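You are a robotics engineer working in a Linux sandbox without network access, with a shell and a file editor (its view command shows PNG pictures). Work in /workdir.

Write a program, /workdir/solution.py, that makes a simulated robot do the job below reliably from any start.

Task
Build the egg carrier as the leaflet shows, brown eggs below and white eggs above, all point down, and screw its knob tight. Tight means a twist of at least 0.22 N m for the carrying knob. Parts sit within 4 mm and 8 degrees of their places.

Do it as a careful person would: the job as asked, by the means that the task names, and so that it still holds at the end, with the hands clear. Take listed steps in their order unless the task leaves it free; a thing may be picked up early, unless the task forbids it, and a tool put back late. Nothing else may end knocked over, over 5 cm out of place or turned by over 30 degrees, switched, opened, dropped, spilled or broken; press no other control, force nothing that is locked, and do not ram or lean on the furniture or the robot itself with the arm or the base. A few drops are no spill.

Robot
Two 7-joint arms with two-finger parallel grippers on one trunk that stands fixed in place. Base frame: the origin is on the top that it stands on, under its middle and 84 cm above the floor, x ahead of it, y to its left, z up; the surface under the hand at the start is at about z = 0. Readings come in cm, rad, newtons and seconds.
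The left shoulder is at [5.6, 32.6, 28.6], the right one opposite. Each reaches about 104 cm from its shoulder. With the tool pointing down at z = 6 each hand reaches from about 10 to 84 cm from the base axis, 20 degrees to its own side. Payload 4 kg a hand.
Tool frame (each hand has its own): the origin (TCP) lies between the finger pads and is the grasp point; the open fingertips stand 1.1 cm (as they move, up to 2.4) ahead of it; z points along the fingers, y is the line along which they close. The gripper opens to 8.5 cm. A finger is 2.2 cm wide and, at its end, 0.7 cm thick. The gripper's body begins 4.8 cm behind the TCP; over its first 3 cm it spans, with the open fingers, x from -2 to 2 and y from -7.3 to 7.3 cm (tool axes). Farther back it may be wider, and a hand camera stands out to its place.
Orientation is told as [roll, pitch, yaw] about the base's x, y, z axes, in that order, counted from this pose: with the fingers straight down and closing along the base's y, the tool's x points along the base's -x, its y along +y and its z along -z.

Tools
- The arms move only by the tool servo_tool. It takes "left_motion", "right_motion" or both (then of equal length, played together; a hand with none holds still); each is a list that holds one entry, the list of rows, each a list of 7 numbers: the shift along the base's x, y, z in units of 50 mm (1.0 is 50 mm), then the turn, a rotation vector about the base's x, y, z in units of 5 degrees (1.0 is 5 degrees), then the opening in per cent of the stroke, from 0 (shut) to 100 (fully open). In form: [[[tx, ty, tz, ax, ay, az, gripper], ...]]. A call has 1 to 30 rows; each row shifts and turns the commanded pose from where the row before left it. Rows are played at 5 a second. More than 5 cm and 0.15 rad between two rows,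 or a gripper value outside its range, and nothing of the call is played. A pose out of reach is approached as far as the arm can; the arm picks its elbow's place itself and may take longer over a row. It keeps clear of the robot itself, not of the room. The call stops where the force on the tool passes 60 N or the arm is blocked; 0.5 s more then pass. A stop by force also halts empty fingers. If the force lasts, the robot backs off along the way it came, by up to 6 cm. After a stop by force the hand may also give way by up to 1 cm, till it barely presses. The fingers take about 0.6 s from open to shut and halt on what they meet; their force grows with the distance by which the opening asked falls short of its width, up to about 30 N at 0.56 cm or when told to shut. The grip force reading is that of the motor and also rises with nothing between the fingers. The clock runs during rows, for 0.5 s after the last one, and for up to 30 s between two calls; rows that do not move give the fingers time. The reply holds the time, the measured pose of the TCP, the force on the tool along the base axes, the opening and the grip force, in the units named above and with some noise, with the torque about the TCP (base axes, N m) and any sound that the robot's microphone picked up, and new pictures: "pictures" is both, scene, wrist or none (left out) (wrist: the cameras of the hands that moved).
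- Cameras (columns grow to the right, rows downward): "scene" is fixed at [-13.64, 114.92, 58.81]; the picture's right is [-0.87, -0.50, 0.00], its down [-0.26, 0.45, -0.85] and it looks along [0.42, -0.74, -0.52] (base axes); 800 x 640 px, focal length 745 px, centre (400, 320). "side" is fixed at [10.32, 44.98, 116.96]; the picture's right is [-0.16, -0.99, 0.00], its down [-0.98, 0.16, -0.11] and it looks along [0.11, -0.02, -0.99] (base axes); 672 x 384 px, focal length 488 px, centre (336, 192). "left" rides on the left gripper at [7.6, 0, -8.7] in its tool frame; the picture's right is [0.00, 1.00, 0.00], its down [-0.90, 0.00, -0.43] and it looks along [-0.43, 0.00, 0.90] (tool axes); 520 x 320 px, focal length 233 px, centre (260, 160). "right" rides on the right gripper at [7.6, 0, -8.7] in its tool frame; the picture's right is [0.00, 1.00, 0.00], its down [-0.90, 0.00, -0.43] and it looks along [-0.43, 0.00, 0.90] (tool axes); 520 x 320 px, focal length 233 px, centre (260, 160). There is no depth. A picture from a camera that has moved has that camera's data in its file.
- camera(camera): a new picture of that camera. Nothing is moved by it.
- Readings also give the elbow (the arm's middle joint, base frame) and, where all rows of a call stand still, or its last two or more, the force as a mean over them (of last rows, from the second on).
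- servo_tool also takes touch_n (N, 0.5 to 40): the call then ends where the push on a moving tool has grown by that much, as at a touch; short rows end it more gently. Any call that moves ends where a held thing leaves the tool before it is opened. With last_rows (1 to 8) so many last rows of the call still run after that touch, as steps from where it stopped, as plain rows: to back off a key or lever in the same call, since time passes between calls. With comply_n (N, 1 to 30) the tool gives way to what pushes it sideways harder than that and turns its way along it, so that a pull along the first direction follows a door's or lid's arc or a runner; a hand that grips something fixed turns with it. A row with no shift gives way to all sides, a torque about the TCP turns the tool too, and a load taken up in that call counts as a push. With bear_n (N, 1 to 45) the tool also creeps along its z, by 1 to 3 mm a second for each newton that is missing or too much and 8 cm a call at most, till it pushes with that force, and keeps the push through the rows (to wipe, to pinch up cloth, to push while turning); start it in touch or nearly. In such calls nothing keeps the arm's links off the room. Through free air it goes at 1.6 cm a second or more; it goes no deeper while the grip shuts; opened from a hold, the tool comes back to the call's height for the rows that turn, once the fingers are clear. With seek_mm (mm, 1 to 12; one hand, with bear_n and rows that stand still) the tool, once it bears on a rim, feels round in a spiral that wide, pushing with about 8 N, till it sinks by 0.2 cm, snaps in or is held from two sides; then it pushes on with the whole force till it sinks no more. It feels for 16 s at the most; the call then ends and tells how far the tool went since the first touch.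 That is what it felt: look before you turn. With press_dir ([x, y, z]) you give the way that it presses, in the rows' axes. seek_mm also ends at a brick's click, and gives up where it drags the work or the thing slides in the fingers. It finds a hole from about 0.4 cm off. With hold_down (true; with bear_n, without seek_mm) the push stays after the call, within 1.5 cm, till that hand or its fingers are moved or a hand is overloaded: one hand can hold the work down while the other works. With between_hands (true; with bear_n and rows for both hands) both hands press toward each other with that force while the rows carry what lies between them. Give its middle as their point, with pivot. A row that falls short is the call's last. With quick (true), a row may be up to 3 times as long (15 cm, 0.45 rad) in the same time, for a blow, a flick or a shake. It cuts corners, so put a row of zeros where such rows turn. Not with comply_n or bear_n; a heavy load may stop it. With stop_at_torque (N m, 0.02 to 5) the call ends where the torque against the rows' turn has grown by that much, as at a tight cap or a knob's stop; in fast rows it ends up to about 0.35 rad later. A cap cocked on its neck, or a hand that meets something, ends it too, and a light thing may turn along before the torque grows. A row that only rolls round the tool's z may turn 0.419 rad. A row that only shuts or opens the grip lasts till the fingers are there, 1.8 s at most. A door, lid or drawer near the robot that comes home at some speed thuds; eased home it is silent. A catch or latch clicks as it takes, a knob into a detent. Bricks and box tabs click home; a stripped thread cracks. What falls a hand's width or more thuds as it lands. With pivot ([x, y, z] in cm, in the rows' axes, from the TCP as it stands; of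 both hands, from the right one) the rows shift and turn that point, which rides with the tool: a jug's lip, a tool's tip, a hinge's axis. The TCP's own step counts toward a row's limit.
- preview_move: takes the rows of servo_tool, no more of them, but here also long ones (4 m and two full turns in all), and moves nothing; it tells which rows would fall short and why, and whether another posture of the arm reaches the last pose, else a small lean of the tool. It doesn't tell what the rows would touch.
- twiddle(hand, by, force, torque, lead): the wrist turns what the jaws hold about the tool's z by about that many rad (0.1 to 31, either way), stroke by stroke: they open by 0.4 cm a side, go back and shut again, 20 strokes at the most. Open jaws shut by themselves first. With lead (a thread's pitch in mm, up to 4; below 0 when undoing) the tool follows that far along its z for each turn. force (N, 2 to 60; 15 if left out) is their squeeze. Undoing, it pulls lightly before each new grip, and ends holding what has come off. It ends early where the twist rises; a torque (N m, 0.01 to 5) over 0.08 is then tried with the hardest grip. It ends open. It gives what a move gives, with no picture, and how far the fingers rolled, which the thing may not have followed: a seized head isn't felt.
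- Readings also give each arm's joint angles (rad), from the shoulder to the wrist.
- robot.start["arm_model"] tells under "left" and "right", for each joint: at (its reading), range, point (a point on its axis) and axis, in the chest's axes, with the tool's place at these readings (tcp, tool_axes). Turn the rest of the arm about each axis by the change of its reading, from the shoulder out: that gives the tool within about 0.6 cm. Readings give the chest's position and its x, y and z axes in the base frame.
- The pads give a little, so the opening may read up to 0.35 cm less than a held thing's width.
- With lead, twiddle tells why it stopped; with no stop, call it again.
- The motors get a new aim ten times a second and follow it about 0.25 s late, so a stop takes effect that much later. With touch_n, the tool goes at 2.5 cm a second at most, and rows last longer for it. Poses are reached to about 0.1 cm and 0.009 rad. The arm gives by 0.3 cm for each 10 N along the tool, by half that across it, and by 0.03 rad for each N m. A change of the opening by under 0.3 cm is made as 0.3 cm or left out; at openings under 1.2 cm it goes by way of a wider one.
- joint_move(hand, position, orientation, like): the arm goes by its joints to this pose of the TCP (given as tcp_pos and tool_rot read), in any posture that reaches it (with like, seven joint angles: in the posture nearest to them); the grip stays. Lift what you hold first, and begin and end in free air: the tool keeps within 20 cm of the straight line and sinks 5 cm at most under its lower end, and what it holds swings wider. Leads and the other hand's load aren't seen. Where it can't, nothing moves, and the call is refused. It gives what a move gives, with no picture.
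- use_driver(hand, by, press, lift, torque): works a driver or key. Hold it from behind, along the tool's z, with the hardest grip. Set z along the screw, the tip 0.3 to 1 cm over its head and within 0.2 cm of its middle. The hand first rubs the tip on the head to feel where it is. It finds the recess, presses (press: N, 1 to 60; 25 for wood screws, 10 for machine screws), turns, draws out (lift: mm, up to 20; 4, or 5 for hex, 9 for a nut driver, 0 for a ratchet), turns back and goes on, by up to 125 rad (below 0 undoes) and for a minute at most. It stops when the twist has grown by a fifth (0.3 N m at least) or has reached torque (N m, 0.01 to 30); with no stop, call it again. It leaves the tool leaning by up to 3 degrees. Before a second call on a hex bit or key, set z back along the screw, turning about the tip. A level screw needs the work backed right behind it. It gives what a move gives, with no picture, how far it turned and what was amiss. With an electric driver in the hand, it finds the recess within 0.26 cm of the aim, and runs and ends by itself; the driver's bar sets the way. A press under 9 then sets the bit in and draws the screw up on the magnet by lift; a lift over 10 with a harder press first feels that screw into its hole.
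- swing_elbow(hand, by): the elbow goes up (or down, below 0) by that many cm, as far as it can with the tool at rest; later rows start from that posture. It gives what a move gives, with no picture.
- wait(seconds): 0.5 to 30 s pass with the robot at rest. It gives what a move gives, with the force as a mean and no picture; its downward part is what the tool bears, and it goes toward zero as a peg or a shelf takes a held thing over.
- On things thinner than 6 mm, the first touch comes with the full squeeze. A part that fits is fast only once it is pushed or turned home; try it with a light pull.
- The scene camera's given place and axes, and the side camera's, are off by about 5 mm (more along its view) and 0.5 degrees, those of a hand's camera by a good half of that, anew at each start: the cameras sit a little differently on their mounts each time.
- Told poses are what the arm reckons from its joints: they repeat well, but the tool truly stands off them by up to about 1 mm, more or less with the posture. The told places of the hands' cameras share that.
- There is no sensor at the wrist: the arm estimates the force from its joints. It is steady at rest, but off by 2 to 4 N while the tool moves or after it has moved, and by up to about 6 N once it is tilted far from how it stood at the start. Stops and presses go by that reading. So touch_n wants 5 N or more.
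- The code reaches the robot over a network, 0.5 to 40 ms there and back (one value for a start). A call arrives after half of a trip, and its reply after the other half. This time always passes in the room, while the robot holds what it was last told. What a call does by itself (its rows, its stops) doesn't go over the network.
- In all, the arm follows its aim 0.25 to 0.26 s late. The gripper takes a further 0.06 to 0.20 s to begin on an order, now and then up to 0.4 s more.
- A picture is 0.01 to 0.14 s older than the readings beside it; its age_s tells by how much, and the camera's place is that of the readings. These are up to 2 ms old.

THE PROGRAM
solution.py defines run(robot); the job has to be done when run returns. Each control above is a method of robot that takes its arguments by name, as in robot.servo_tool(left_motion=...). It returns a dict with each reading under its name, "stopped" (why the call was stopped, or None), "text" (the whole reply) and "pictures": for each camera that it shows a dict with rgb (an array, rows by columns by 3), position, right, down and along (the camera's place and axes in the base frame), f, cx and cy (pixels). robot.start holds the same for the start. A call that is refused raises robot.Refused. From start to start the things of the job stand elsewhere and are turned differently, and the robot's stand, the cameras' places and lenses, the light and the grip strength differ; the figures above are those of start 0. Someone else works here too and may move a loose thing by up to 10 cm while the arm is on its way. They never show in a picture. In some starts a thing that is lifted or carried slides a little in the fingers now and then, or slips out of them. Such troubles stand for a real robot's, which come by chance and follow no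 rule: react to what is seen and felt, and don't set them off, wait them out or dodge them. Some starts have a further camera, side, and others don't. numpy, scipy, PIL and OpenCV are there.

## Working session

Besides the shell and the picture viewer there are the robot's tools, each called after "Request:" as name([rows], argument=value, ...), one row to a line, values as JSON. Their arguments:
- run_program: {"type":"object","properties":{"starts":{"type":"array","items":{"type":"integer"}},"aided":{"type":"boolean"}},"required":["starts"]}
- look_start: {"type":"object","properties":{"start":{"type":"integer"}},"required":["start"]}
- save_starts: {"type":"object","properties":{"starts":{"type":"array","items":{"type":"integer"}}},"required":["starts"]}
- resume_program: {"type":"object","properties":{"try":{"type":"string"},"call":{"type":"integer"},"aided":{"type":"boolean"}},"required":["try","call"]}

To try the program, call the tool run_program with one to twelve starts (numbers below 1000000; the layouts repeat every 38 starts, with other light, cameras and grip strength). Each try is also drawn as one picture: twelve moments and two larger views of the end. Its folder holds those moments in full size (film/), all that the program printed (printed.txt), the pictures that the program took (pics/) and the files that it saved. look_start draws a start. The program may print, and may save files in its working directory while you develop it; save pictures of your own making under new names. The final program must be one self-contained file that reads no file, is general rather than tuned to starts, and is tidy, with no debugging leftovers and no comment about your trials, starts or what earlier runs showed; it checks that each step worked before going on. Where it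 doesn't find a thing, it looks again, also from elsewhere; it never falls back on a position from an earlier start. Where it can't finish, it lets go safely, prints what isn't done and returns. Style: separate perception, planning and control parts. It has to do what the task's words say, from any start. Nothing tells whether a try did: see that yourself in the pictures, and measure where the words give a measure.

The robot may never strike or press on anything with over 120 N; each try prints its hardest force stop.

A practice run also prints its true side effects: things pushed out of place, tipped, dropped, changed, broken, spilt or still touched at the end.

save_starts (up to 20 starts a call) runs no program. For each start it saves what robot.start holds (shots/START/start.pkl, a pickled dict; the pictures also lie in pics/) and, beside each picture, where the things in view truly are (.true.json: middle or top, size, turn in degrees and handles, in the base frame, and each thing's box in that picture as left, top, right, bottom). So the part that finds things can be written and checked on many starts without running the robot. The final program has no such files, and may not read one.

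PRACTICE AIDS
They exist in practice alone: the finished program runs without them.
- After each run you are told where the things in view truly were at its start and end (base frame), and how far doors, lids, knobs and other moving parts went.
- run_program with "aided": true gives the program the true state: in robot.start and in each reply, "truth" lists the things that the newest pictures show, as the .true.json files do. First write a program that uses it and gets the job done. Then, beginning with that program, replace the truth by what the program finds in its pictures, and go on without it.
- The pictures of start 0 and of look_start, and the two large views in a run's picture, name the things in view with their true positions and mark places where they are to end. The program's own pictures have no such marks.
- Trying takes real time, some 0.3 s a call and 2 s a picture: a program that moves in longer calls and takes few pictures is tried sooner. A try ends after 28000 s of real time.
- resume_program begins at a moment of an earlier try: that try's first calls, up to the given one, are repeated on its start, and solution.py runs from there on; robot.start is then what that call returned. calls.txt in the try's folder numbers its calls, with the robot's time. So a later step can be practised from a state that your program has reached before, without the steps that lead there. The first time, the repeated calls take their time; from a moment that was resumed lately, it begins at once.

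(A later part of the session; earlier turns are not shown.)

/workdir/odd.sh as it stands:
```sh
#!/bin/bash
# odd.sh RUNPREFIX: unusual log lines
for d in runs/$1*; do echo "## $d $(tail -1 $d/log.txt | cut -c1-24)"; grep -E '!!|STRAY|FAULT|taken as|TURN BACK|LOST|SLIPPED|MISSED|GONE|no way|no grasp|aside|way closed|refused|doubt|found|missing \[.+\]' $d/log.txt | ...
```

Request:
run_program(starts=[342,343,344,345,346,347,348,349,350,351,352,353])

```text
start 342: the program ran to its end; ended at 1312 s after 645 calls; force stops 0; side effects: none; picture: runs/032_start342/film.png
truly, at the start (base frame, cm): short spacer middle [15.6, 43.9, 1.0], turned -92.0 degrees; egg plate middle [38.5, 16.5, 2.5], turned -90.0 degrees; brown egg middle [24.0, 76.8, 4.6], turned -90.0 degrees; brown egg middle [9.3, 72.6, 2.3], turned 95.0 degrees; brown egg middle [24.0, 64.8, 4.6], turned -90.0 degrees; brown egg middle [30.0, 76.8, 4.6], turned -90.0 degrees; brown egg middle [30.0, 70.8, 4.6], turned -90.0 degrees; brown egg middle [30.0, 64.8, 4.6], turned -90.0 degrees; long spacer middle [36.3, 58.5, 3.5], turned -176.0 degrees; egg plate middle [26.5, -6.7, 2.5], turned 63.0 degrees; white egg middle [36.0, 76.8, 4.6], turned -90.0 degrees; white egg middle [46.4, 51.1, 4.2], turned -175.0 degrees; white egg middle [36.0, 64.8, 4.6], turned -90.0 degrees; white egg middle [42.0, 76.8, 4.6], turned -90.0 degrees; white egg middle [42.0, 70.8, 4.6], turned -90.0 degrees; white egg middle [37.8, 50.8, 4.2], turned -20.0 degrees
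truly, at the end (base frame, cm): egg plate middle [27.0, 51.4, 5.7], turned -91.0 degrees; brown egg middle [26.9, 46.1, 6.0], turned -80.0 degrees; brown egg middle [31.6, 48.8, 6.0], turned 70.0 degrees; brown egg middle [22.4, 48.8, 6.0], turned -117.0 degrees; brown egg middle [22.4, 54.1, 6.0], turned -177.0 degrees; brown egg middle [27.0, 56.7, 6.0], turned -80.0 degrees; brown egg middle [31.6, 54.0, 6.1], turned -134.0 degrees; long spacer middle [27.0, 51.5, 8.9], turned 158.0 degrees; egg plate middle [27.0, 51.5, 12.1], turned 89.0 degrees; white egg middle [22.5, 54.2, 12.5], turned 168.0 degrees; white egg middle [31.6, 54.0, 12.5], turned 146.0 degrees; white egg middle [27.1, 56.7, 12.4], turned -125.0 degrees; white egg middle [31.5, 48.7, 12.4], turned -43.0 degrees; white egg middle [26.9, 46.2, 12.4], turned -9.0 degrees; white egg middle [22.3, 48.9, 12.4], turned 67.0 degrees; long spacer middle [27.0, 51.5, 15.3], turned 64.0 degrees

start 343: the program ran to its end; ended at 1491 s after 752 calls; force stops 0; side effects: none; picture: runs/032_start343/film.png
truly, at the start (base frame, cm): short spacer middle [38.2, 13.1, 2.4], turned -137.0 degrees; egg plate middle [38.5, -3.5, 2.5], turned -90.0 degrees; brown egg middle [24.0, 56.8, 4.6], turned -90.0 degrees; brown egg middle [24.0, 50.8, 4.6], turned -90.0 degrees; brown egg middle [36.3, 19.5, 4.2], turned 48.0 degrees; brown egg middle [30.0, 56.8, 4.6], turned -90.0 degrees; brown egg middle [30.0, 50.8, 4.6], turned -90.0 degrees; brown egg middle [30.0, 44.8, 4.6], turned -90.0 degrees; long spacer middle [30.7, 17.4, 3.5], turned 91.0 degrees; egg plate middle [17.3, 2.1, 2.4], turned -52.0 degrees; white egg middle [36.0, 56.8, 4.6], turned -90.0 degrees; white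 egg middle [36.0, 50.8, 4.6], turned -90.0 degrees; white egg middle [36.0, 44.8, 4.6], turned -90.0 degrees; white egg middle [42.0, 56.8, 4.6], turned -90.0 degrees; white egg middle [54.5, 49.1, 2.1], turned 156.0 degrees; white egg middle [42.0, 44.8, 4.6], turned -90.0 degrees
truly, at the end (base frame, cm): short spacer middle [27.0, 31.5, 3.6], turned -121.0 degrees; egg plate middle [27.0, 31.5, 12.1], turned -30.0 degrees; brown egg middle [27.1, 36.8, 6.0], turned -124.0 degrees; brown egg middle [22.4, 28.9, 6.1], turned 116.0 degrees; brown egg middle [26.9, 26.1, 6.0], turned 123.0 degrees; brown egg middle [31.7, 34.0, 6.1], turned -152.0 degrees; brown egg middle [31.6, 28.7, 6.0], turned -21.0 degrees; brown egg middle [22.5, 34.2, 6.0], turned -110.0 degrees; long spacer middle [27.0, 31.5, 15.3], turned 106.0 degrees; egg plate middle [27.0, 31.4, 5.7], turned -91.0 degrees; white egg middle [31.7, 34.1, 12.5], turned 170.0 degrees; white egg middle [22.4, 28.9, 12.5], turned 93.0 degrees; white egg middle [22.5, 34.2, 12.4], turned -129.0 degrees; white egg middle [27.1, 36.8, 12.4], turned -169.0 degrees; white egg middle [27.0, 26.2, 12.4], turned 168.0 degrees; white egg middle [31.6, 28.8, 12.4], turned 26.0 degrees

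start 344: the program ran to its end; ended at 1478 s after 767 calls; force stops 0; side effects: none; picture: runs/032_start344/film.png
truly, at the start (base frame, cm): short spacer middle [41.4, -11.1, 2.4], turned -47.0 degrees; egg plate middle [27.5, -3.6, 2.5], turned -145.0 degrees; brown egg middle [24.0, 46.8, 4.6], turned -90.0 degrees; brown egg middle [24.0, 40.8, 4.6], turned -90.0 degrees; brown egg middle [24.0, 34.8, 4.6], turned -90.0 degrees; brown egg middle [30.0, 46.8, 4.6], turned -90.0 degrees; brown egg middle [30.0, 40.8, 4.6], turned -90.0 degrees; brown egg middle [30.0, 34.8, 4.6], turned -90.0 degrees; long spacer middle [38.0, -21.8, 3.5], turned -103.0 degrees; egg plate middle [28.3, -37.5, 2.4], turned 98.0 degrees; white egg middle [36.0, 46.8, 4.6], turned -90.0 degrees; white egg middle [36.0, 40.8, 4.6], turned -90.0 degrees; white egg middle [36.0, 34.8, 4.6], turned -90.0 degrees; white egg middle [42.0, 46.8, 4.6], turned -90.0 degrees; white egg middle [59.3, 43.0, 2.3], turned 127.0 degrees; white egg middle [42.0, 34.8, 4.6], turned -90.0 degrees
truly, at the end (base frame, cm): short spacer middle [27.0, 21.5, 3.6], turned 24.0 degrees; egg plate middle [27.0, 21.6, 5.7], turned -91.0 degrees; brown egg middle [22.4, 19.0, 6.0], turned 155.0 degrees; brown egg middle [26.9, 16.3, 6.0], turned 99.0 degrees; brown egg middle [22.5, 24.3, 6.0], turned -132.0 degrees; brown egg middle [31.7, 24.1, 6.0], turned -73.0 degrees; brown egg middle [27.1, 26.9, 6.1], turned -108.0 degrees; brown egg middle [31.5, 18.8, 6.1], turned -122.0 degrees; long spacer middle [27.0, 21.6, 15.3], turned 33.0 degrees; egg plate middle [27.1, 21.5, 12.1], turned -91.0 degrees; white egg middle [27.0, 16.2, 12.5], turned 2.0 degrees; white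 egg middle [27.1, 26.8, 12.4], turned -147.0 degrees; white egg middle [22.5, 24.2, 12.4], turned 26.0 degrees; white egg middle [31.7, 24.1, 12.4], turned -139.0 degrees; white egg middle [22.4, 18.9, 12.4], turned -49.0 degrees; white egg middle [31.6, 18.8, 12.4], turned -64.0 degrees

start 345: the program ran to its end; ended at 1312 s after 663 calls; force stops 0; side effects: none; picture: runs/032_start345/film.png
truly, at the start (base frame, cm): short spacer middle [39.1, 57.5, 2.4], turned 162.0 degrees; egg plate middle [36.7, 43.8, 2.5], turned 9.0 degrees; brown egg middle [24.0, 96.8, 4.6], turned -90.0 degrees; brown egg middle [24.0, 90.8, 4.6], turned -90.0 degrees; brown egg middle [43.3, 74.6, 4.2], turned 68.0 degrees; brown egg middle [30.0, 96.8, 4.6], turned -90.0 degrees; brown egg middle [30.0, 90.8, 4.6], turned -90.0 degrees; brown egg middle [20.0, 58.8, 4.2], turned -164.0 degrees; long spacer middle [29.0, 61.3, 3.5], turned -60.0 degrees; egg plate middle [18.8, 17.3, 2.5], turned -92.0 degrees; white egg middle [36.0, 96.8, 4.6], turned -90.0 degrees; white egg middle [36.0, 90.8, 4.6], turned -90.0 degrees; white egg middle [36.0, 84.8, 4.6], turned -90.0 degrees; white egg middle [47.2, 67.5, 4.2], turned -8.0 degrees; white egg middle [42.0, 90.8, 4.6], turned -90.0 degrees; white egg middle [53.8, 95.8, 2.2], turned 63.0 degrees
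truly, at the end (base frame, cm): short spacer middle [26.9, 71.5, 3.6], turned -173.0 degrees; egg plate middle [27.0, 71.6, 5.7], turned 30.0 degrees; brown egg middle [22.4, 68.9, 6.0], turned 178.0 degrees; brown egg middle [26.9, 76.9, 6.0], turned -33.0 degrees; brown egg middle [31.6, 68.9, 6.0], turned 139.0 degrees; brown egg middle [31.6, 74.2, 6.0], turned 156.0 degrees; brown egg middle [27.0, 66.2, 6.0], turned -101.0 degrees; brown egg middle [22.4, 74.2, 6.1], turned -160.0 degrees; long spacer middle [27.0, 71.5, 8.9], turned -61.0 degrees; egg plate middle [27.0, 71.5, 12.1], turned -151.0 degrees; white egg middle [27.1, 76.8, 12.4], turned -125.0 degrees; white egg middle [22.5, 74.2, 12.5], turned -139.0 degrees; white egg middle [31.7, 74.1, 12.5], turned -112.0 degrees; white egg middle [22.4, 69.0, 12.5], turned 71.0 degrees; white egg middle [31.6, 68.8, 12.4], turned -40.0 degrees; white egg middle [27.0, 66.2, 12.4], turned 145.0 degrees

start 346: the program ran to its end; ended at 1285 s after 665 calls; force stops 0; side effects: none; picture: runs/032_start346/film.png
truly, at the start (base frame, cm): short spacer middle [39.5, 42.8, 2.4], turned 42.0 degrees; egg plate middle [23.2, 22.7, 2.5], turned -27.0 degrees; brown egg middle [24.0, 76.8, 4.6], turned -90.0 degrees; brown egg middle [24.0, 70.8, 4.6], turned -90.0 degrees; brown egg middle [20.3, 39.8, 4.2], turned -138.0 degrees; brown egg middle [30.0, 76.8, 4.6], turned -90.0 degrees; brown egg middle [30.0, 70.8, 4.6], turned -90.0 degrees; brown egg middle [30.0, 64.8, 4.6], turned -90.0 degrees; long spacer middle [43.7, 25.2, 3.5], turned 80.0 degrees; egg plate middle [21.5, 1.0, 2.5], turned 71.0 degrees; white egg middle [36.0, 76.8, 4.6], turned -90.0 degrees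; white egg middle [36.0, 70.8, 4.6], turned -90.0 degrees; white egg middle [36.0, 64.8, 4.6], turned -90.0 degrees; white egg middle [42.0, 76.8, 4.6], turned -90.0 degrees; white egg middle [42.0, 70.8, 4.6], turned -90.0 degrees; white egg middle [42.0, 64.8, 4.6], turned -90.0 degrees
truly, at the end (base frame, cm): short spacer middle [27.0, 51.5, 3.6], turned 66.0 degrees; egg plate middle [26.9, 51.5, 5.7], turned 30.0 degrees; brown egg middle [22.4, 54.2, 6.0], turned -154.0 degrees; brown egg middle [27.0, 56.8, 6.1], turned -83.0 degrees; brown egg middle [22.3, 48.9, 6.1], turned -110.0 degrees; brown egg middle [31.5, 48.8, 6.0], turned -154.0 degrees; brown egg middle [26.9, 46.2, 6.0], turned 101.0 degrees; brown egg middle [31.5, 54.1, 6.1], turned -133.0 degrees; long spacer middle [27.0, 51.4, 15.3], turned -15.0 degrees; egg plate middle [27.0, 51.5, 12.1], turned -90.0 degrees; white egg middle [22.4, 54.2, 12.5], turned 169.0 degrees; white egg middle [27.0, 56.8, 12.5], turned -110.0 degrees; white egg middle [22.4, 48.9, 12.5], turned 164.0 degrees; white egg middle [31.5, 48.8, 12.4], turned -42.0 degrees; white egg middle [26.9, 46.2, 12.5], turned 28.0 degrees; white egg middle [31.6, 54.1, 12.4], turned -162.0 degrees
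A plate has left the fingers.
A brown egg has left the fingers.

start 347: the program ran to its end; ended at 1150 s after 580 calls; force stops 0; side effects: none; picture: runs/032_start347/film.png
truly, at the start (base frame, cm): short spacer middle [30.9, 33.8, 2.4], turned -9.0 degrees; egg plate middle [33.5, 18.0, 2.5], turned -87.0 degrees; brown egg middle [24.0, 76.8, 4.6], turned -90.0 degrees; brown egg middle [24.0, 70.8, 4.6], turned -90.0 degrees; brown egg middle [31.8, 38.4, 4.2], turned 91.0 degrees; brown egg middle [30.0, 76.8, 4.6], turned -90.0 degrees; brown egg middle [30.0, 70.8, 4.6], turned -90.0 degrees; brown egg middle [18.1, 40.8, 4.2], turned 23.0 degrees; long spacer middle [18.7, 24.2, 3.5], turned 165.0 degrees; egg plate middle [20.2, -1.0, 2.5], turned 78.0 degrees; white egg middle [36.0, 76.8, 4.6], turned -90.0 degrees; white egg middle [36.0, 70.8, 4.6], turned -90.0 degrees; white egg middle [40.0, 38.7, 4.2], turned 47.0 degrees; white egg middle [42.0, 76.8, 4.6], turned -90.0 degrees; white egg middle [42.0, 70.8, 4.6], turned -90.0 degrees; white egg middle [42.0, 64.8, 4.6], turned -90.0 degrees
truly, at the end (base frame, cm): short spacer middle [27.0, 51.4, 3.6], turned -179.0 degrees; egg plate middle [27.0, 51.4, 5.7], turned -31.0 degrees; brown egg middle [22.5, 54.2, 6.0], turned -177.0 degrees; brown egg middle [27.1, 56.8, 6.0], turned -80.0 degrees; brown egg middle [31.7, 54.0, 6.0], turned 104.0 degrees; brown egg middle [31.6, 48.7, 6.0], turned -44.0 degrees; brown egg middle [27.0, 46.1, 6.0], turned 100.0 degrees; brown egg middle [22.4, 48.9, 6.0], turned 40.0 degrees; long spacer middle [27.0, 51.5, 8.9], turned -139.0 degrees; egg plate middle [27.1, 51.5, 12.1], turned -91.0 degrees; white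 egg middle [22.5, 54.2, 12.4], turned 160.0 degrees; white egg middle [27.2, 56.8, 12.5], turned -110.0 degrees; white egg middle [22.5, 48.9, 12.5], turned -87.0 degrees; white egg middle [31.6, 48.7, 12.4], turned -47.0 degrees; white egg middle [27.0, 46.2, 12.5], turned 25.0 degrees; white egg middle [31.7, 54.1, 12.5], turned -170.0 degrees

start 348: the program ran to its end; ended at 1383 s after 715 calls; force stops 0; side effects: none; picture: runs/032_start348/film.png
truly, at the start (base frame, cm): short spacer middle [37.9, 24.1, 2.4], turned -125.0 degrees; egg plate middle [21.4, 29.3, 2.5], turned 92.0 degrees; brown egg middle [24.0, 76.8, 4.6], turned -90.0 degrees; brown egg middle [24.0, 70.8, 4.6], turned -90.0 degrees; brown egg middle [24.0, 64.8, 4.6], turned -90.0 degrees; brown egg middle [30.0, 76.8, 4.6], turned -90.0 degrees; brown egg middle [30.0, 70.8, 4.6], turned -90.0 degrees; brown egg middle [30.0, 64.8, 4.6], turned -90.0 degrees; long spacer middle [42.8, 13.5, 3.5], turned -156.0 degrees; egg plate middle [22.1, -1.4, 2.5], turned -46.0 degrees; white egg middle [36.0, 76.8, 4.6], turned -90.0 degrees; white egg middle [38.4, 41.6, 4.2], turned 79.0 degrees; white egg middle [36.0, 64.8, 4.6], turned -90.0 degrees; white egg middle [42.0, 76.8, 4.6], turned -90.0 degrees; white egg middle [42.0, 70.8, 4.6], turned -90.0 degrees; white egg middle [42.0, 64.8, 4.6], turned -90.0 degrees
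truly, at the end (base frame, cm): short spacer middle [27.0, 51.5, 3.6], turned 104.0 degrees; egg plate middle [27.0, 51.4, 5.7], turned -152.0 degrees; brown egg middle [22.5, 54.2, 6.1], turned -166.0 degrees; brown egg middle [26.8, 46.1, 6.0], turned 167.0 degrees; brown egg middle [22.3, 48.9, 6.0], turned -141.0 degrees; brown egg middle [31.5, 48.7, 6.1], turned -48.0 degrees; brown egg middle [27.1, 56.7, 6.0], turned -82.0 degrees; brown egg middle [31.6, 54.0, 6.1], turned -133.0 degrees; long spacer middle [26.9, 51.5, 15.3], turned 145.0 degrees; egg plate middle [27.0, 51.5, 12.1], turned -151.0 degrees; white egg middle [22.5, 54.2, 12.4], turned 158.0 degrees; white egg middle [22.4, 48.9, 12.4], turned -72.0 degrees; white egg middle [31.6, 54.1, 12.4], turned -140.0 degrees; white egg middle [31.5, 48.7, 12.5], turned -49.0 degrees; white egg middle [26.9, 46.2, 12.5], turned -19.0 degrees; white egg middle [27.1, 56.7, 12.4], turned -147.0 degrees

start 349: the program ran to its end; ended at 1660 s after 848 calls; force stops 0; side effects: none; picture: runs/032_start349/film.png
truly, at the start (base frame, cm): short spacer middle [19.1, 24.3, 2.4], turned -29.0 degrees; egg plate middle [38.5, 16.5, 2.5], turned -90.0 degrees; brown egg middle [24.0, 76.8, 4.6], turned -90.0 degrees; brown egg middle [24.0, 70.8, 4.6], turned -90.0 degrees; brown egg middle [24.0, 64.8, 4.6], turned -90.0 degrees; brown egg middle [30.0, 76.8, 4.6], turned -90.0 degrees; brown egg middle [30.0, 70.8, 4.6], turned -90.0 degrees; brown egg middle [12.4, 72.1, 2.2], turned 104.0 degrees; long spacer middle [20.1, 11.6, 3.5], turned -24.0 degrees; egg plate middle [27.2, -6.6, 2.5], turned -86.0 degrees; white egg middle [36.0, 76.8, 4.6], turned -90.0 degrees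; white egg middle [36.0, 70.8, 4.6], turned -90.0 degrees; white egg middle [36.0, 64.8, 4.6], turned -90.0 degrees; white egg middle [42.0, 76.8, 4.6], turned -90.0 degrees; white egg middle [42.0, 70.8, 4.6], turned -90.0 degrees; white egg middle [53.6, 67.5, 2.3], turned 118.0 degrees
truly, at the end (base frame, cm): short spacer middle [27.0, 51.4, 3.6], turned 131.0 degrees; egg plate middle [27.0, 51.4, 5.7], turned 149.0 degrees; brown egg middle [26.9, 46.1, 6.0], turned 79.0 degrees; brown egg middle [27.1, 56.7, 6.0], turned -81.0 degrees; brown egg middle [22.4, 48.9, 6.0], turned -72.0 degrees; brown egg middle [31.6, 48.8, 6.0], turned -111.0 degrees; brown egg middle [31.7, 54.0, 6.1], turned -133.0 degrees; brown egg middle [22.5, 54.2, 6.0], turned 160.0 degrees; long spacer middle [27.0, 51.5, 15.3], turned -35.0 degrees; egg plate middle [27.1, 51.5, 12.1], turned 149.0 degrees; white egg middle [27.0, 46.2, 12.4], turned 55.0 degrees; white egg middle [31.7, 54.0, 12.4], turned 153.0 degrees; white egg middle [22.4, 48.9, 12.5], turned 171.0 degrees; white egg middle [22.5, 54.2, 12.5], turned -143.0 degrees; white egg middle [27.2, 56.8, 12.5], turned -158.0 degrees; white egg middle [31.6, 48.7, 12.4], turned 114.0 degrees
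A brown egg has left the fingers.
A white egg has left the fingers.

start 350: the program ran to its end; ended at 1211 s after 614 calls; force stops 0; side effects: none; picture: runs/032_start350/film.png
truly, at the start (base frame, cm): short spacer middle [25.3, 40.2, 2.4], turned 168.0 degrees; egg plate middle [29.2, 21.3, 2.5], turned 179.0 degrees; brown egg middle [24.0, 76.8, 4.6], turned -90.0 degrees; brown egg middle [24.0, 70.8, 4.6], turned -90.0 degrees; brown egg middle [24.0, 64.8, 4.6], turned -90.0 degrees; brown egg middle [30.0, 76.8, 4.6], turned -90.0 degrees; brown egg middle [30.0, 70.8, 4.6], turned -90.0 degrees; brown egg middle [19.8, 39.8, 4.2], turned 113.0 degrees; long spacer middle [32.8, 33.1, 3.5], turned 126.0 degrees; egg plate middle [32.2, -7.6, 2.4], turned 65.0 degrees; white egg middle [36.0, 76.8, 4.6], turned -90.0 degrees; white egg middle [36.0, 70.8, 4.6], turned -90.0 degrees; white egg middle [36.0, 64.8, 4.6], turned -90.0 degrees; white egg middle [42.0, 76.8, 4.6], turned -90.0 degrees; white egg middle [42.0, 70.8, 4.6], turned -90.0 degrees; white egg middle [36.4, 40.1, 4.2], turned 155.0 degrees
truly, at the end (base frame, cm): short spacer middle [27.0, 51.5, 3.6], turned -109.0 degrees; egg plate middle [27.0, 51.4, 5.7], turned -90.0 degrees; brown egg middle [22.4, 54.1, 6.0], turned -154.0 degrees; brown egg middle [27.0, 56.7, 6.0], turned -79.0 degrees; brown egg middle [31.6, 54.1, 6.0], turned -116.0 degrees; brown egg middle [31.6, 48.8, 6.0], turned -41.0 degrees; brown egg middle [27.0, 46.1, 6.1], turned 7.0 degrees; brown egg middle [22.4, 48.8, 6.1], turned 143.0 degrees; long spacer middle [27.0, 51.5, 8.9], turned 146.0 degrees; egg plate middle [27.0, 51.5, 12.1], turned 90.0 degrees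; white egg middle [22.4, 54.2, 12.4], turned -177.0 degrees; white egg middle [27.0, 56.8, 12.5], turned 161.0 degrees; white egg middle [31.6, 54.1, 12.4], turned -113.0 degrees; white egg middle [31.6, 48.8, 12.5], turned -50.0 degrees; white egg middle [27.0, 46.2, 12.5], turned 26.0 degrees; white egg middle [22.4, 48.9, 12.4], turned 16.0 degrees

start 351: the program ran to its end; ended at 1207 s after 590 calls; force stops 0; side effects: none; picture: runs/032_start351/film.png
truly, at the start (base frame, cm): short spacer middle [15.9, 56.8, 1.0], turned 94.0 degrees; egg plate middle [40.6, 13.3, 2.5], turned 10.0 degrees; brown egg middle [24.0, 76.8, 4.6], turned -90.0 degrees; brown egg middle [24.0, 70.8, 4.6], turned -90.0 degrees; brown egg middle [18.3, 40.3, 4.2], turned -148.0 degrees; brown egg middle [30.0, 76.8, 4.6], turned -90.0 degrees; brown egg middle [30.0, 70.8, 4.6], turned -90.0 degrees; brown egg middle [30.0, 64.8, 4.6], turned -90.0 degrees; long spacer middle [29.2, 38.6, 3.5], turned -157.0 degrees; egg plate middle [19.1, -2.0, 2.5], turned -80.0 degrees; white egg middle [36.0, 76.8, 4.6], turned -90.0 degrees; white egg middle [36.0, 70.8, 4.6], turned -90.0 degrees; white egg middle [36.0, 64.8, 4.6], turned -90.0 degrees; white egg middle [42.0, 76.8, 4.6], turned -90.0 degrees; white egg middle [42.0, 70.8, 4.6], turned -90.0 degrees; white egg middle [42.0, 64.8, 4.6], turned -90.0 degrees
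truly, at the end (base frame, cm): short spacer middle [27.0, 51.4, 3.6], turned 38.0 degrees; egg plate middle [27.0, 51.5, 5.7], turned 29.0 degrees; brown egg middle [22.4, 54.2, 6.1], turned -166.0 degrees; brown egg middle [26.9, 46.1, 6.0], turned -170.0 degrees; brown egg middle [22.4, 48.9, 6.0], turned -117.0 degrees; brown egg middle [31.5, 48.7, 6.1], turned -49.0 degrees; brown egg middle [27.1, 56.7, 6.0], turned -80.0 degrees; brown egg middle [31.6, 54.0, 6.1], turned -132.0 degrees; long spacer middle [27.0, 51.5, 8.9], turned -159.0 degrees; egg plate middle [27.0, 51.5, 12.1], turned -31.0 degrees; white egg middle [22.4, 54.2, 12.4], turned 160.0 degrees; white egg middle [27.1, 56.8, 12.5], turned -111.0 degrees; white egg middle [22.3, 49.0, 12.4], turned 175.0 degrees; white egg middle [31.5, 48.7, 12.5], turned -49.0 degrees; white egg middle [26.9, 46.2, 12.5], turned 26.0 degrees; white egg middle [31.6, 54.0, 12.5], turned -171.0 degrees

start 352: the program ran to its end; ended at 1605 s after 838 calls; force stops 0; side effects: none; picture: runs/032_start352/film.png
truly, at the start (base frame, cm): short spacer middle [15.9, 16.7, 1.0], turned -93.0 degrees; egg plate middle [38.5, -3.5, 2.5], turned -90.0 degrees; brown egg middle [24.0, 56.8, 4.6], turned -90.0 degrees; brown egg middle [24.0, 50.8, 4.6], turned -90.0 degrees; brown egg middle [24.0, 44.8, 4.6], turned -90.0 degrees; brown egg middle [30.0, 56.8, 4.6], turned -90.0 degrees; brown egg middle [30.0, 50.8, 4.6], turned -90.0 degrees; brown egg middle [28.3, 18.5, 4.2], turned 72.0 degrees; long spacer middle [50.0, 20.2, 2.3], turned -173.0 degrees; egg plate middle [26.8, -24.2, 2.5], turned 88.0 degrees; white egg middle [36.0, 56.8, 4.6], turned -90.0 degrees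; white egg middle [36.0, 50.8, 4.6], turned -90.0 degrees; white egg middle [36.0, 44.8, 4.6], turned -90.0 degrees; white egg middle [42.0, 56.8, 4.6], turned -90.0 degrees; white egg middle [42.0, 50.8, 4.6], turned -90.0 degrees; white egg middle [42.0, 44.8, 4.6], turned -90.0 degrees
truly, at the end (base frame, cm): short spacer middle [26.9, 31.5, 3.6], turned 54.0 degrees; egg plate middle [27.0, 31.4, 5.7], turned 91.0 degrees; brown egg middle [22.4, 28.7, 6.0], turned 66.0 degrees; brown egg middle [26.9, 36.7, 6.0], turned -78.0 degrees; brown egg middle [31.6, 28.8, 6.0], turned 117.0 degrees; brown egg middle [31.5, 34.1, 6.0], turned -116.0 degrees; brown egg middle [27.0, 26.1, 6.1], turned 118.0 degrees; brown egg middle [22.4, 34.1, 6.0], turned -153.0 degrees; long spacer middle [27.0, 31.4, 15.3], turned -112.0 degrees; egg plate middle [27.0, 31.5, 12.1], turned -90.0 degrees; white egg middle [27.1, 36.8, 12.4], turned 101.0 degrees; white egg middle [22.4, 28.8, 12.4], turned 86.0 degrees; white egg middle [22.5, 34.1, 12.4], turned -132.0 degrees; white egg middle [27.0, 26.2, 12.5], turned -1.0 degrees; white egg middle [31.7, 34.1, 12.4], turned -161.0 degrees; white egg middle [31.6, 28.8, 12.4], turned 52.0 degrees
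At 25 s, the left wrist leant on something, up to 56 N.
At 27 s, the left wrist leant on something, up to 10 N.
A brown egg has left the fingers.
At 617 s, heard: thud, thud.
A long spacer has left the fingers.

start 353: the program ran to its end; ended at 1409 s after 710 calls; force stops 0; side effects: none; picture: runs/032_start353/film.png
truly, at the start (base frame, cm): short spacer middle [21.6, -0.7, 2.4], turned -85.0 degrees; egg plate middle [40.1, -5.4, 2.5], turned -176.0 degrees; brown egg middle [24.0, 56.8, 4.6], turned -90.0 degrees; brown egg middle [24.0, 50.8, 4.6], turned -90.0 degrees; brown egg middle [24.0, 44.8, 4.6], turned -90.0 degrees; brown egg middle [30.0, 56.8, 4.6], turned -90.0 degrees; brown egg middle [30.0, 50.8, 4.6], turned -90.0 degrees; brown egg middle [30.0, 44.8, 4.6], turned -90.0 degrees; long spacer middle [25.2, -4.5, 3.5], turned -8.0 degrees; egg plate middle [20.4, -16.6, 2.5], turned -171.0 degrees; white egg middle [36.0, 56.8, 4.6], turned -90.0 degrees; white egg middle [36.0, 50.8, 4.6], turned -90.0 degrees; white egg middle [18.1, 20.2, 4.2], turned 51.0 degrees; white egg middle [42.0, 56.8, 4.6], turned -90.0 degrees; white egg middle [45.4, 29.2, 4.2], turned 138.0 degrees; white egg middle [45.4, 19.0, 4.2], turned 35.0 degrees
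truly, at the end (base frame, cm): short spacer middle [27.0, 31.5, 3.6], turned -41.0 degrees; egg plate middle [27.0, 31.5, 5.7], turned -91.0 degrees; brown egg middle [27.1, 36.8, 6.0], turned -102.0 degrees; brown egg middle [22.4, 28.9, 6.0], turned 106.0 degrees; brown egg middle [22.5, 34.3, 6.0], turned -132.0 degrees; brown egg middle [27.0, 26.2, 6.0], turned 100.0 degrees; brown egg middle [31.7, 34.1, 6.0], turned -95.0 degrees; brown egg middle [31.6, 28.8, 6.0], turned 93.0 degrees; long spacer middle [27.0, 31.5, 15.3], turned 127.0 degrees; egg plate middle [27.1, 31.5, 12.1], turned 149.0 degrees; white egg middle [31.7, 34.1, 12.5], turned -128.0 degrees; white egg middle [22.4, 28.9, 12.5], turned 96.0 degrees; white egg middle [22.5, 34.2, 12.4], turned 161.0 degrees; white egg middle [27.1, 36.8, 12.4], turned -169.0 degrees; white egg middle [31.6, 28.8, 12.4], turned -177.0 degrees; white egg middle [27.0, 26.2, 12.5], turned -68.0 degrees
A white egg has left the fingers.
A white egg has left the fingers.
```

```bash
cd /workdir; ./odd.sh 032 170 14; head -30 runs/032_start352/log.txt | cut -c1-250; head -14 runs/032_start352/moves.txt | python -c "
import sys,json,numpy as np
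np.set_printoptions(precision=2,suppress=True,linewidth=200)
for l in sys.stdin:
    m=json.loads(l);print(m['call'],m['side'],round(m['t'],1),round(m['dt'],1),np.array(m['a']),np.array(m['b']),np.array(m['got'])-m['b'],m['stopped'])"
```

```text
## runs/032_start342 [643 p118 t1308 c194 m23
[119 p21 t250 c84 m237]   taken as seen
[382 p68 t706 c147 m237]   taken as seen
[580 p106 t1026 c186 m237]   taken as seen
## runs/032_start343 [750 p131 t1486 c240 m23
[62 p11 t129 c52 m231]   GONE brown egg [36.32 19.49  4.25] lean 0.0 0.05
[62 p11 t129 c52 m231]   LOST [38.18 13.1   2.4 ]
[81 p14 t162 c55 m231] found 13.0 ['brown egg [43.25 18.61  3.51] lean 92.1'] missing []
[132 p25 t254 c71 m231]   taken as seen
[417 p72 t758 c169 m231]   taken as seen
[686 p119 t1209 c231 m231]   taken as seen
## runs/032_start344 [765 p123 t1474 c181 m25
[69 p10 t118 c56 m219] doubt long spacer [47.17 12.89  3.51] lean 0.0 0.53
[134 p21 t257 c70 m253]   taken as seen
[370 p62 t640 c108 m253]   taken as seen
[700 p111 t1200 c173 m253]   taken as seen
## runs/032_start345 [661 p115 t1308 c152 m22
[107 p18 t214 c62 m227]   taken as seen
[318 p56 t552 c93 m227]   taken as seen
[592 p103 t1011 c146 m227]   taken as seen
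## runs/032_start346 [663 p124 t1281 c154 m22
[94 p17 t188 c64 m229]   MISSED 3.56
[94 p17 t188 c64 m229]   LOST [23.13 22.72  2.48]
[117 p20 t225 c66 m229] found 13.0 ['plate [29.46 26.51  2.45] lean 0.1 yaw 33.3'] missing []
[128 p22 t243 c68 m229]   SLIPPED [29.96 27.5  11.94] 0.0
[128 p22 t243 c68 m229]   LOST [29.96 27.5  11.94]
[145 p25 t267 c71 m229] found 13.0 ['plate [29.31 26.57  2.48] lean 0.0 yaw 33.2'] missing []
[161 p28 t291 c73 m229]   taken as seen
[284 p52 t487 c88 m229]   SLIPPED [30.17 77.03 11.02] 3.61
[284 p52 t487 c88 m229]   LOST [30.17 77.03 11.02]
[299 p55 t509 c90 m229] found 13.0 ['brown egg [29.82 76.91  4.6 ] lean 13.8'] missing []
[411 p74 t700 c112 m229]   taken as seen
[607 p112 t1013 c147 m229]   taken as seen
## runs/032_start347 [578 p106 t1146 c135 m23
[106 p18 t206 c57 m238]   taken as seen
[309 p56 t534 c90 m238]   taken as seen
[516 p94 t870 c127 m238]   taken as seen
## runs/032_start348 [713 p137 t1379 c196 m32
[145 p26 t280 c93 m324]   taken as seen
[345 p64 t610 c128 m324]   taken as seen
[348 p65 t612 c128 m324]   taken as seen
[350 p66 t614 c129 m324]   taken as seen
[350 p66 t614 c129 m324]   aside plate [30.46 28.41  2.52] lean 0.2 yaw 30.1
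[358 p67 t627 c131 m324]   taken as seen
[398 p75 t700 c136 m324]   MISSED 3.55
[398 p75 t700 c136 m324]   LOST [30.49 28.46  2.5 ]
[409 p78 t716 c139 m324] found 13.0 ['plate [35.19 27.56  2.55] lean 0.1 yaw 29.1'] missing []
[427 p81 t746 c142 m324]   taken as seen
[586 p111 t998 c171 m324] == TURN BACK -2.48
[659 p125 t1122 c188 m324]   taken as seen
## runs/032_start349 [847 p147 t1658 c222 m24
[113 p18 t226 c62 m248]   taken as seen
[217 p38 t391 c76 m248]   SLIPPED [28.66 73.25 11.05] 3.55
[217 p38 t391 c76 m248]   LOST [28.66 73.25 11.05]
[237 p41 t426 c78 m248] found 13.0 ['brown egg [30.01 76.74  4.61] lean 0.0'] missing []
[242 p43 t434 c78 m248]   MISSED 5.24
[242 p43 t434 c78 m248]   LOST [30.04 76.84  4.61]
[261 p46 t467 c80 m248] found 13.0 ['brown egg [29.95 76.54  4.52] lean 26.9'] missing []
[333 p59 t608 c113 m248]   taken as seen
[450 p79 t810 c143 m248]   taken as seen
[557 p99 t977 c159 m248]   SLIPPED [42.06 76.44 10.9 ] 3.55
[557 p99 t977 c159 m248]   LOST [42.06 76.44 10.9 ]
[575 p102 t1004 c161 m248] found 13.0 ['white egg [42.11 76.42  4.65] lean 14.6'] missing []
[663 p115 t1163 c182 m248]   taken as seen
[785 p135 t1376 c215 m248]   taken as seen
## runs/032_start350 [612 p109 t1207 c150 m25
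[81 p13 t167 c61 m252]   !!TEXT the left tool went since the first touch: [0.17, -0.09, -7.46]
[106 p18 t212 c71 m252]   taken as seen
[323 p59 t554 c106 m252]   taken as seen
[531 p92 t899 c138 m252]   !!TEXT the left tool went since the first touch: [0.14, -0.09, -7.25]
[553 p97 t934 c142 m252]   taken as seen
[580 p102 t983 c147 m252]   !!TEXT the left tool went since the first touch: [0.26, -0.22, -0.43]
## runs/032_start351 [588 p109 t1202 c148 m23
[114 p21 t230 c68 m238]   taken as seen
[316 p59 t564 c103 m238]   taken as seen
[529 p97 t925 c140 m238]   taken as seen
## runs/032_start352 [836 p145 t1600 c202 m22
[12 p1 t25 c2 m159]   !!PRESS hardest press of base, trunk or arm so far: 54 N
[12 p1 t25 c2 m159]   !!TEXT the left wrist leant on something, up to 56 N
[12 p1 t25 c2 m159]   no way 3 [0.6  0.05 1.07 1.38 0.69 2.   0.09] [-1.13 -0.53 -1.45  1.75 -0.27  1.54  1.31]
[13 p1 t27 c2 m159]   !!TEXT the left wrist leant on something, up to 10 N
[122 p21 t253 c82 m225]   taken as seen
[239 p41 t434 c99 m225]   SLIPPED [23.47 57.08 10.8 ] 3.65
[239 p41 t434 c99 m225]   LOST [23.47 57.08 10.8 ]
[256 p44 t460 c101 m225] found 13.0 ['brown egg [24.08 56.91  4.57] lean 0.1'] missing []
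[276 p47 t493 c103 m225]   taken as seen
[350 p59 t617 c117 m225]   !!TEXT heard: thud, thud
[350 p59 t617 c117 m225]   SLIPPED [18.92 10.6  19.08] 0.0
[350 p59 t617 c117 m225]   LOST [18.92 10.6  19.08]
[365 p62 t641 c120 m225] found 13.0 ['long spacer [13.17 13.15  0.99] lean 90.0'] missing []
[424 p73 t738 c131 m225]   taken as seen
## runs/032_start353 [708 p126 t1404 c182 m24
[57 p10 t95 c50 m223] doubt knob [ 46.73 -23.94   3.2 ] lean 0.0 0.54
[116 p21 t231 c67 m248]   taken as seen
[324 p59 t572 c104 m248]   taken as seen
[392 p71 t684 c115 m248]   SLIPPED [45.25 18.7  10.46] 3.6
[392 p71 t684 c115 m248]   LOST [45.25 18.7  10.46]
[413 p74 t718 c117 m248] found 13.0 ['white egg [43.21 18.18  3.43] lean 76.9'] missing []
[519 p91 t900 c141 m248]   SLIPPED [42.26 17.19  9.07] 3.56
[519 p91 t900 c141 m248]   LOST [42.26 17.19  9.07]
[541 p94 t936 c143 m248] found 13.0 ['white egg [41.24 16.33  3.66] lean 111.9'] missing []
[645 p113 t1126 c176 m248]   taken as seen
[648 p114 t1129 c176 m248]   taken as seen
[0 p0 t0 c1 m159] tray [(0.36, array([34.43, 50.08,  2.4 ])), (0.48, array([32.76, 50.9 ,  2.4 ])), (0.46, array([32.45, 50.29,  2.4 ]))]
[12 p1 t25 c2 m159]   !!PRESS hardest press of base, trunk or arm so far: 54 N
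[12 p1 t25 c2 m159]   !!TEXT the left wrist leant on something, up to 56 N
[12 p1 t25 c2 m159]     arm [20.   58.19 52.98] [ 15.09  16.62 -14.49] F [0.9, -1.3, -1.2] T [ 0.41  0.29 -0.32] w 8.53 | stopped (left hand): the arm was blocked (hand on something outside); the commanded pose is now the measured one 
[12 p1 t25 c2 m159]   no way 3 [0.6  0.05 1.07 1.38 0.69 2.   0.09] [-1.13 -0.53 -1.45  1.75 -0.27  1.54  1.31]
[13 p1 t27 c2 m159]   !!TEXT the left wrist leant on something, up to 10 N
[56 p8 t98 c7 m163] fixtures [32.99 50.65  2.39] 0.42 (array([26.93, 31.51,  1.98]), np.float64(0.8614950898421465))
[63 p10 t110 c53 m223] mount [ 0.03 -0.33  0.46 -0.47 -0.23 -0.24] missing []
[63 p10 t110 c53 m223]     tray [33.03 50.79  2.35] lean 0.2 0.75
[63 p10 t110 c53 m223]     stand [26.98 31.41  1.96] lean 0.1 0.88
[63 p10 t110 c53 m223]     plate [38.47 -3.62  2.44] lean 0.1 yaw 30.0 0.85
[63 p10 t110 c53 m223]     plate [ 26.81 -24.31   2.5 ] lean 0.3 yaw 28.7 0.75
[63 p10 t110 c53 m223]     lid [42.56 29.03  2.46] lean 0.2 yaw 0.8 0.81
[63 p10 t110 c53 m223]     brown egg [28.3  18.4   4.22] lean 0.0 0.79
[63 p10 t110 c53 m223]     brown egg [30.01 50.78  4.59] lean 0.1 0.66
[63 p10 t110 c53 m223]     brown egg [23.98 44.77  4.57] lean 0.1 0.65
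[63 p10 t110 c53 m223]     brown egg [30.   56.78  4.6 ] lean 0.1 0.66
[63 p10 t110 c53 m223]     brown egg [24.01 56.78  4.61] lean 0.1 0.65
[63 p10 t110 c54 m223]     brown egg [24.02 50.77  4.61] lean 0.1 0.59
[63 p10 t110 c54 m223]     white egg [36.   44.78  4.58] lean 0.1 0.89
[63 p10 t110 c54 m223]     white egg [36.   50.79  4.59] lean 0.1 0.86
[63 p10 t110 c54 m223]     white egg [42.03 44.76  4.54] lean 0.2 0.82
[63 p10 t110 c54 m223]     white egg [42.02 50.78  4.54] lean 0.1 0.81
[63 p10 t110 c54 m223]     white egg [36.   56.8   4.59] lean 0.1 0.85
[63 p10 t110 c54 m223]     white egg [42.02 56.8   4.55] lean 0.1 0.78
[63 p10 t110 c54 m223]     knob [22.77 -5.35  3.21] lean 0.0 0.76
[63 p10 t110 c54 m223]     long spacer [50.03 20.09  2.16] lean 50.7 0.68
[63 p10 t110 c54 m223]     long spacer [19.54  2.85  3.5 ] lean 0.0 0.61
[63 p10 t110 c54 m223]     short spacer [15.95 16.6   0.99] lean 90.0 0.57
[63 p10 t110 c54 m223] == PLACE short spacer [26.98 31.41  3.56]
1 right 0.0 2.2 [ 0.91  0.48  0.    1.25 -0.    1.41  2.23] [0.9  0.26 0.04 1.49 0.01 1.43 2.26] [-0.04 -0.   -0.05  0.    0.01 -0.01 -0.01] None
2 right 2.2 1.9 [ 0.86  0.26 -0.01  1.5   0.02  1.42  2.25] [ 0.91 -0.19  0.45  1.98 -0.05  1.51  2.28] [-0.04  0.   -0.03 -0.   -0.01  0.    0.01] None
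3 right 4.1 1.5 [ 0.87 -0.18  0.42  1.98 -0.05  1.51  2.29] [ 0.59 -0.22  0.69  1.85  0.08  1.54  2.25] [ 0.01 -0.    0.01 -0.    0.    0.    0.  ] None
4 right 5.6 1.6 [ 0.6  -0.23  0.7   1.85  0.08  1.54  2.25] [ 0.31 -0.26  0.96  1.72  0.22  1.57  2.2 ] [ 0.01 -0.01  0.01  0.    0.01  0.   -0.01] None
5 left 7.2 1.9 [-1.91 -0.25 -1.14  1.74 -0.23  1.51 -2.35] [-1.83 -0.16 -1.02  1.72 -0.18  1.53 -2.01] [ 0.06  0.01  0.04  0.    0.02 -0.   -0.02] None
6 left 9.1 1.9 [-1.77 -0.15 -0.98  1.73 -0.17  1.52 -2.03] [-1.7   0.03 -0.93  1.65 -0.08  1.53 -1.64] [-0.01  0.   -0.01 -0.    0.    0.   -0.  ] None
7 left 11.0 1.9 [-1.71  0.03 -0.94  1.65 -0.08  1.53 -1.64] [-1.64  0.21 -0.89  1.58  0.01  1.54 -1.24] [ 0.06 -0.02  0.08  0.   -0.02 -0.    0.03] None
8 left 12.9 1.9 [-1.58  0.19 -0.81  1.58 -0.01  1.54 -1.22] [-1.57  0.39 -0.85  1.51  0.1   1.55 -0.84] [ 0.03 -0.01  0.05  0.   -0.02 -0.    0.03] None
10 left 14.8 2.4 [-1.54  0.38 -0.79  1.51  0.07  1.54 -0.82] [-1.51 -0.   -0.72  1.49  0.29  1.63 -0.43] [-0.03  0.   -0.03 -0.   -0.   -0.    0.  ] None
11 left 17.2 1.8 [-1.54  0.   -0.75  1.49  0.29  1.63 -0.42] [-1.47 -0.38 -0.65  1.48  0.51  1.71 -0.04] [ 0.03  0.    0.01  0.    0.01  0.01 -0.01] None
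12 left 19.0 5.9 [-1.44 -0.38 -0.64  1.48  0.53  1.72 -0.05] [-1.44 -0.76 -0.58  1.46  0.73  1.8   0.35] [ 2.03  0.81  1.65 -0.08 -0.05  0.21 -0.25] stopped (left hand): the arm was blocked (hand on something outside); the commanded pose is now the measured one
13 left 24.9 1.9 [0.6  0.05 1.07 1.38 0.69 2.   0.09] [ 0.81 -0.36  0.83  1.51  0.71  1.94  0.13] [ 0.01 -0.    0.   -0.    0.    0.   -0.  ] None
14 left 26.8 1.8 [ 0.82 -0.36  0.83  1.51  0.72  1.94  0.13] [ 0.67 -0.31  0.41  1.57  0.57  1.89  0.18] [-0.04  0.01 -0.03 -0.   -0.01 -0.01  0.02] None
15 left 28.6 1.7 [ 0.63 -0.3   0.39  1.57  0.56  1.88  0.2 ] [ 0.52 -0.25 -0.    1.62  0.43  1.84  0.23] [-0.01 -0.   -0.01  0.    0.   -0.   -0.  ] None
```

View /workdir/runs/032_start352/film.png

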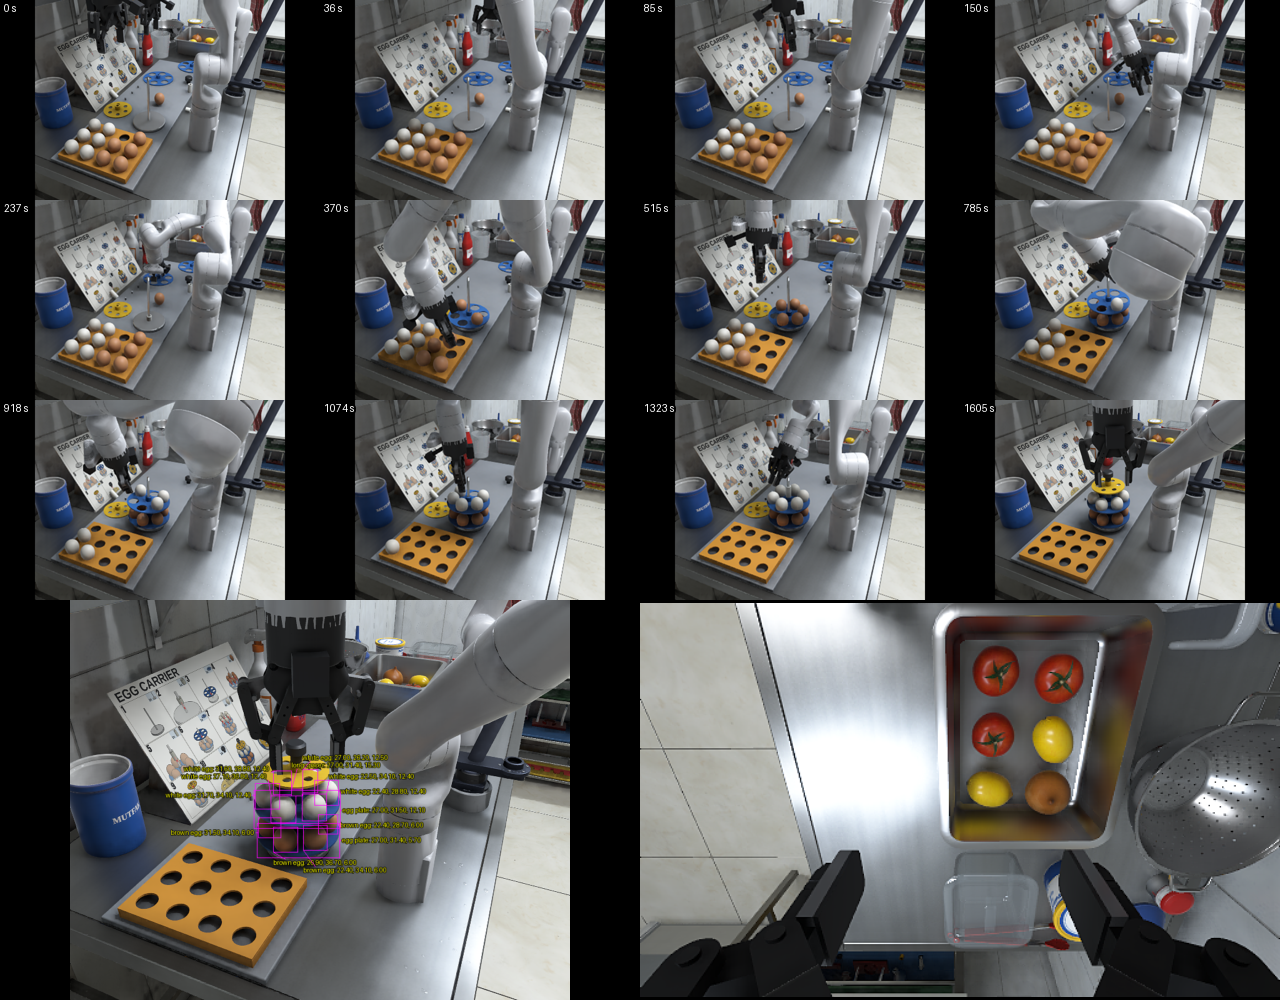

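```bash
cd /workdir && tail -22 runs/032_start352/log.txt | cut -c1-220; tail -12 runs/032_start352/calls.txt | cut -c1-200; cat t85.py
```

```text
[825 p142 t1575 c200 m225]     arm [27.04 31.41 23.59] None F [-0.3, -0.3, -1.7] T [ 0.12 -0.33  0.01] w 5.37 | None fingers rolled: 12.497 strokes: 6
[826 p142 t1588 c200 m225]     arm [27.03 31.45 23.6 ] None F [-0.9, 0.1, -0.8] T [ 0.09 -0.08 -0.06] w 5.37 | the twist at the wrist rose to the torque asked for fingers rolled: 0.367 strokes: 2
[828 p143 t1589 c200 m225]   built knob [26.99 31.4  21.43] lean 1.3 off [ 0.01 -0.    0.07] presence 0.76 1
[836 p145 t1600 c201 m225]   built short spacer [26.98 31.41  3.56] lean 0.0 off [0. 0. 0.] presence 0.5 3
[836 p145 t1600 c201 m225]   built plate [27.01 31.38  5.73] lean 0.7 yaw 32.5 off [ 0.03 -0.02  0.08] presence 0.76 3
[836 p145 t1600 c201 m225]   built brown egg [22.28 33.96  6.06] lean 1.0 off [-0.08 -0.04 -0.04] presence 0.51 3
[836 p145 t1600 c201 m225]   built brown egg [31.6  28.81  6.11] lean 0.0 off [0. 0. 0.] presence 0.5 3
[836 p145 t1600 c201 m225]   built brown egg [26.93 36.78  6.1 ] lean 0.7 off [ 0.01  0.07 -0.  ] presence 0.32 3
[836 p145 t1600 c201 m225]   built brown egg [27.03 25.98  6.08] lean 2.1 off [-0.01 -0.12 -0.02] presence 0.62 3
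[836 p145 t1600 c202 m225]   built brown egg [22.33 28.54  6.07] lean 1.8 off [-0.09 -0.17 -0.03] presence 0.65 3
[836 p145 t1600 c202 m225]   built brown egg [31.54 34.11  6.11] lean 0.0 off [0. 0. 0.] presence 0.5 3
[836 p145 t1600 c202 m225]   built long spacer [26.98 31.41  8.86] lean 0.0 off [0. 0. 0.] presence 0.5 3
[836 p145 t1600 c202 m225]   built plate [27.04 31.41 11.97] lean 0.5 yaw 30.6 off [ 0.06  0.   -0.09] presence 0.74 3
[836 p145 t1600 c202 m225]   built white egg [22.46 34.07 12.29] lean 3.1 off [ 0.07  0.01 -0.22] presence 0.88 3
[836 p145 t1600 c202 m225]   built white egg [31.61 28.66 12.53] lean 4.3 off [ 0.04 -0.09  0.02] presence 0.76 3
[836 p145 t1600 c202 m225]   built white egg [22.39 28.74 12.39] lean 2.6 off [-0.   -0.02 -0.12] presence 0.81 3
[836 p145 t1600 c202 m225]   built white egg [31.61 34.17 12.48] lean 0.5 off [ 0.04  0.12 -0.02] presence 0.43 3
[836 p145 t1600 c202 m225]   built white egg [27.07 36.73 12.6 ] lean 8.7 off [0.08 0.02 0.1 ] presence 0.86 3
[836 p145 t1600 c202 m225]   built white egg [26.97 26.06 12.43] lean 1.7 off [ 0.   -0.04 -0.08] presence 0.86 3
[836 p145 t1600 c202 m225]   built long spacer [26.98 31.41 15.26] lean 0.0 off [0. 0. 0.] presence 0.5 3
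[836 p145 t1600 c202 m225]   built lid [27.03 31.38 18.48] lean 0.5 yaw 29.5 off [ 0.05 -0.03  0.02] presence 0.82 3
[836 p145 t1600 c202 m225]   built knob [27.   31.42 21.31] lean 0.6 off [ 0.02  0.01 -0.04] presence 0.72 3
827 1589.1 s servo_tool
828 1589.1 s camera
829 1591.2 s joint_move
830 1593.0 s joint_move
831 1593.0 s camera
832 1595.2 s joint_move
833 1597.0 s joint_move
834 1598.8 s joint_move
835 1600.5 s joint_move
836 1600.6 s camera
837 1603.2 s joint_move
838 1604.6 s joint_move
from st import *
D=[]
for f in glob.glob('runs/02[5-9]*/moves.txt')+glob.glob('runs/030*/moves.txt'):
    for l in open(f):
        m=json.loads(l);d=joint_distance(np.array(m['b']),np.array(m['got']))
        D.append((d,f[5:17],m['call'],np.round(m['a'],2),np.round(m['b'],2),np.round(m['got'],2),round(m['dt'],1),m['held'],bool(m['stopped'])))
D.sort(key=lambda d:-d[0]);print(len(D),np.percentile([d[0] for d in D],[50,90,99,99.9]))
for d in D[:22]: print(round(d[0],2),*d[1:])
print()
D.sort(key=lambda d:-d[6])
print(sum(d[6]>4.5 for d in D))
```

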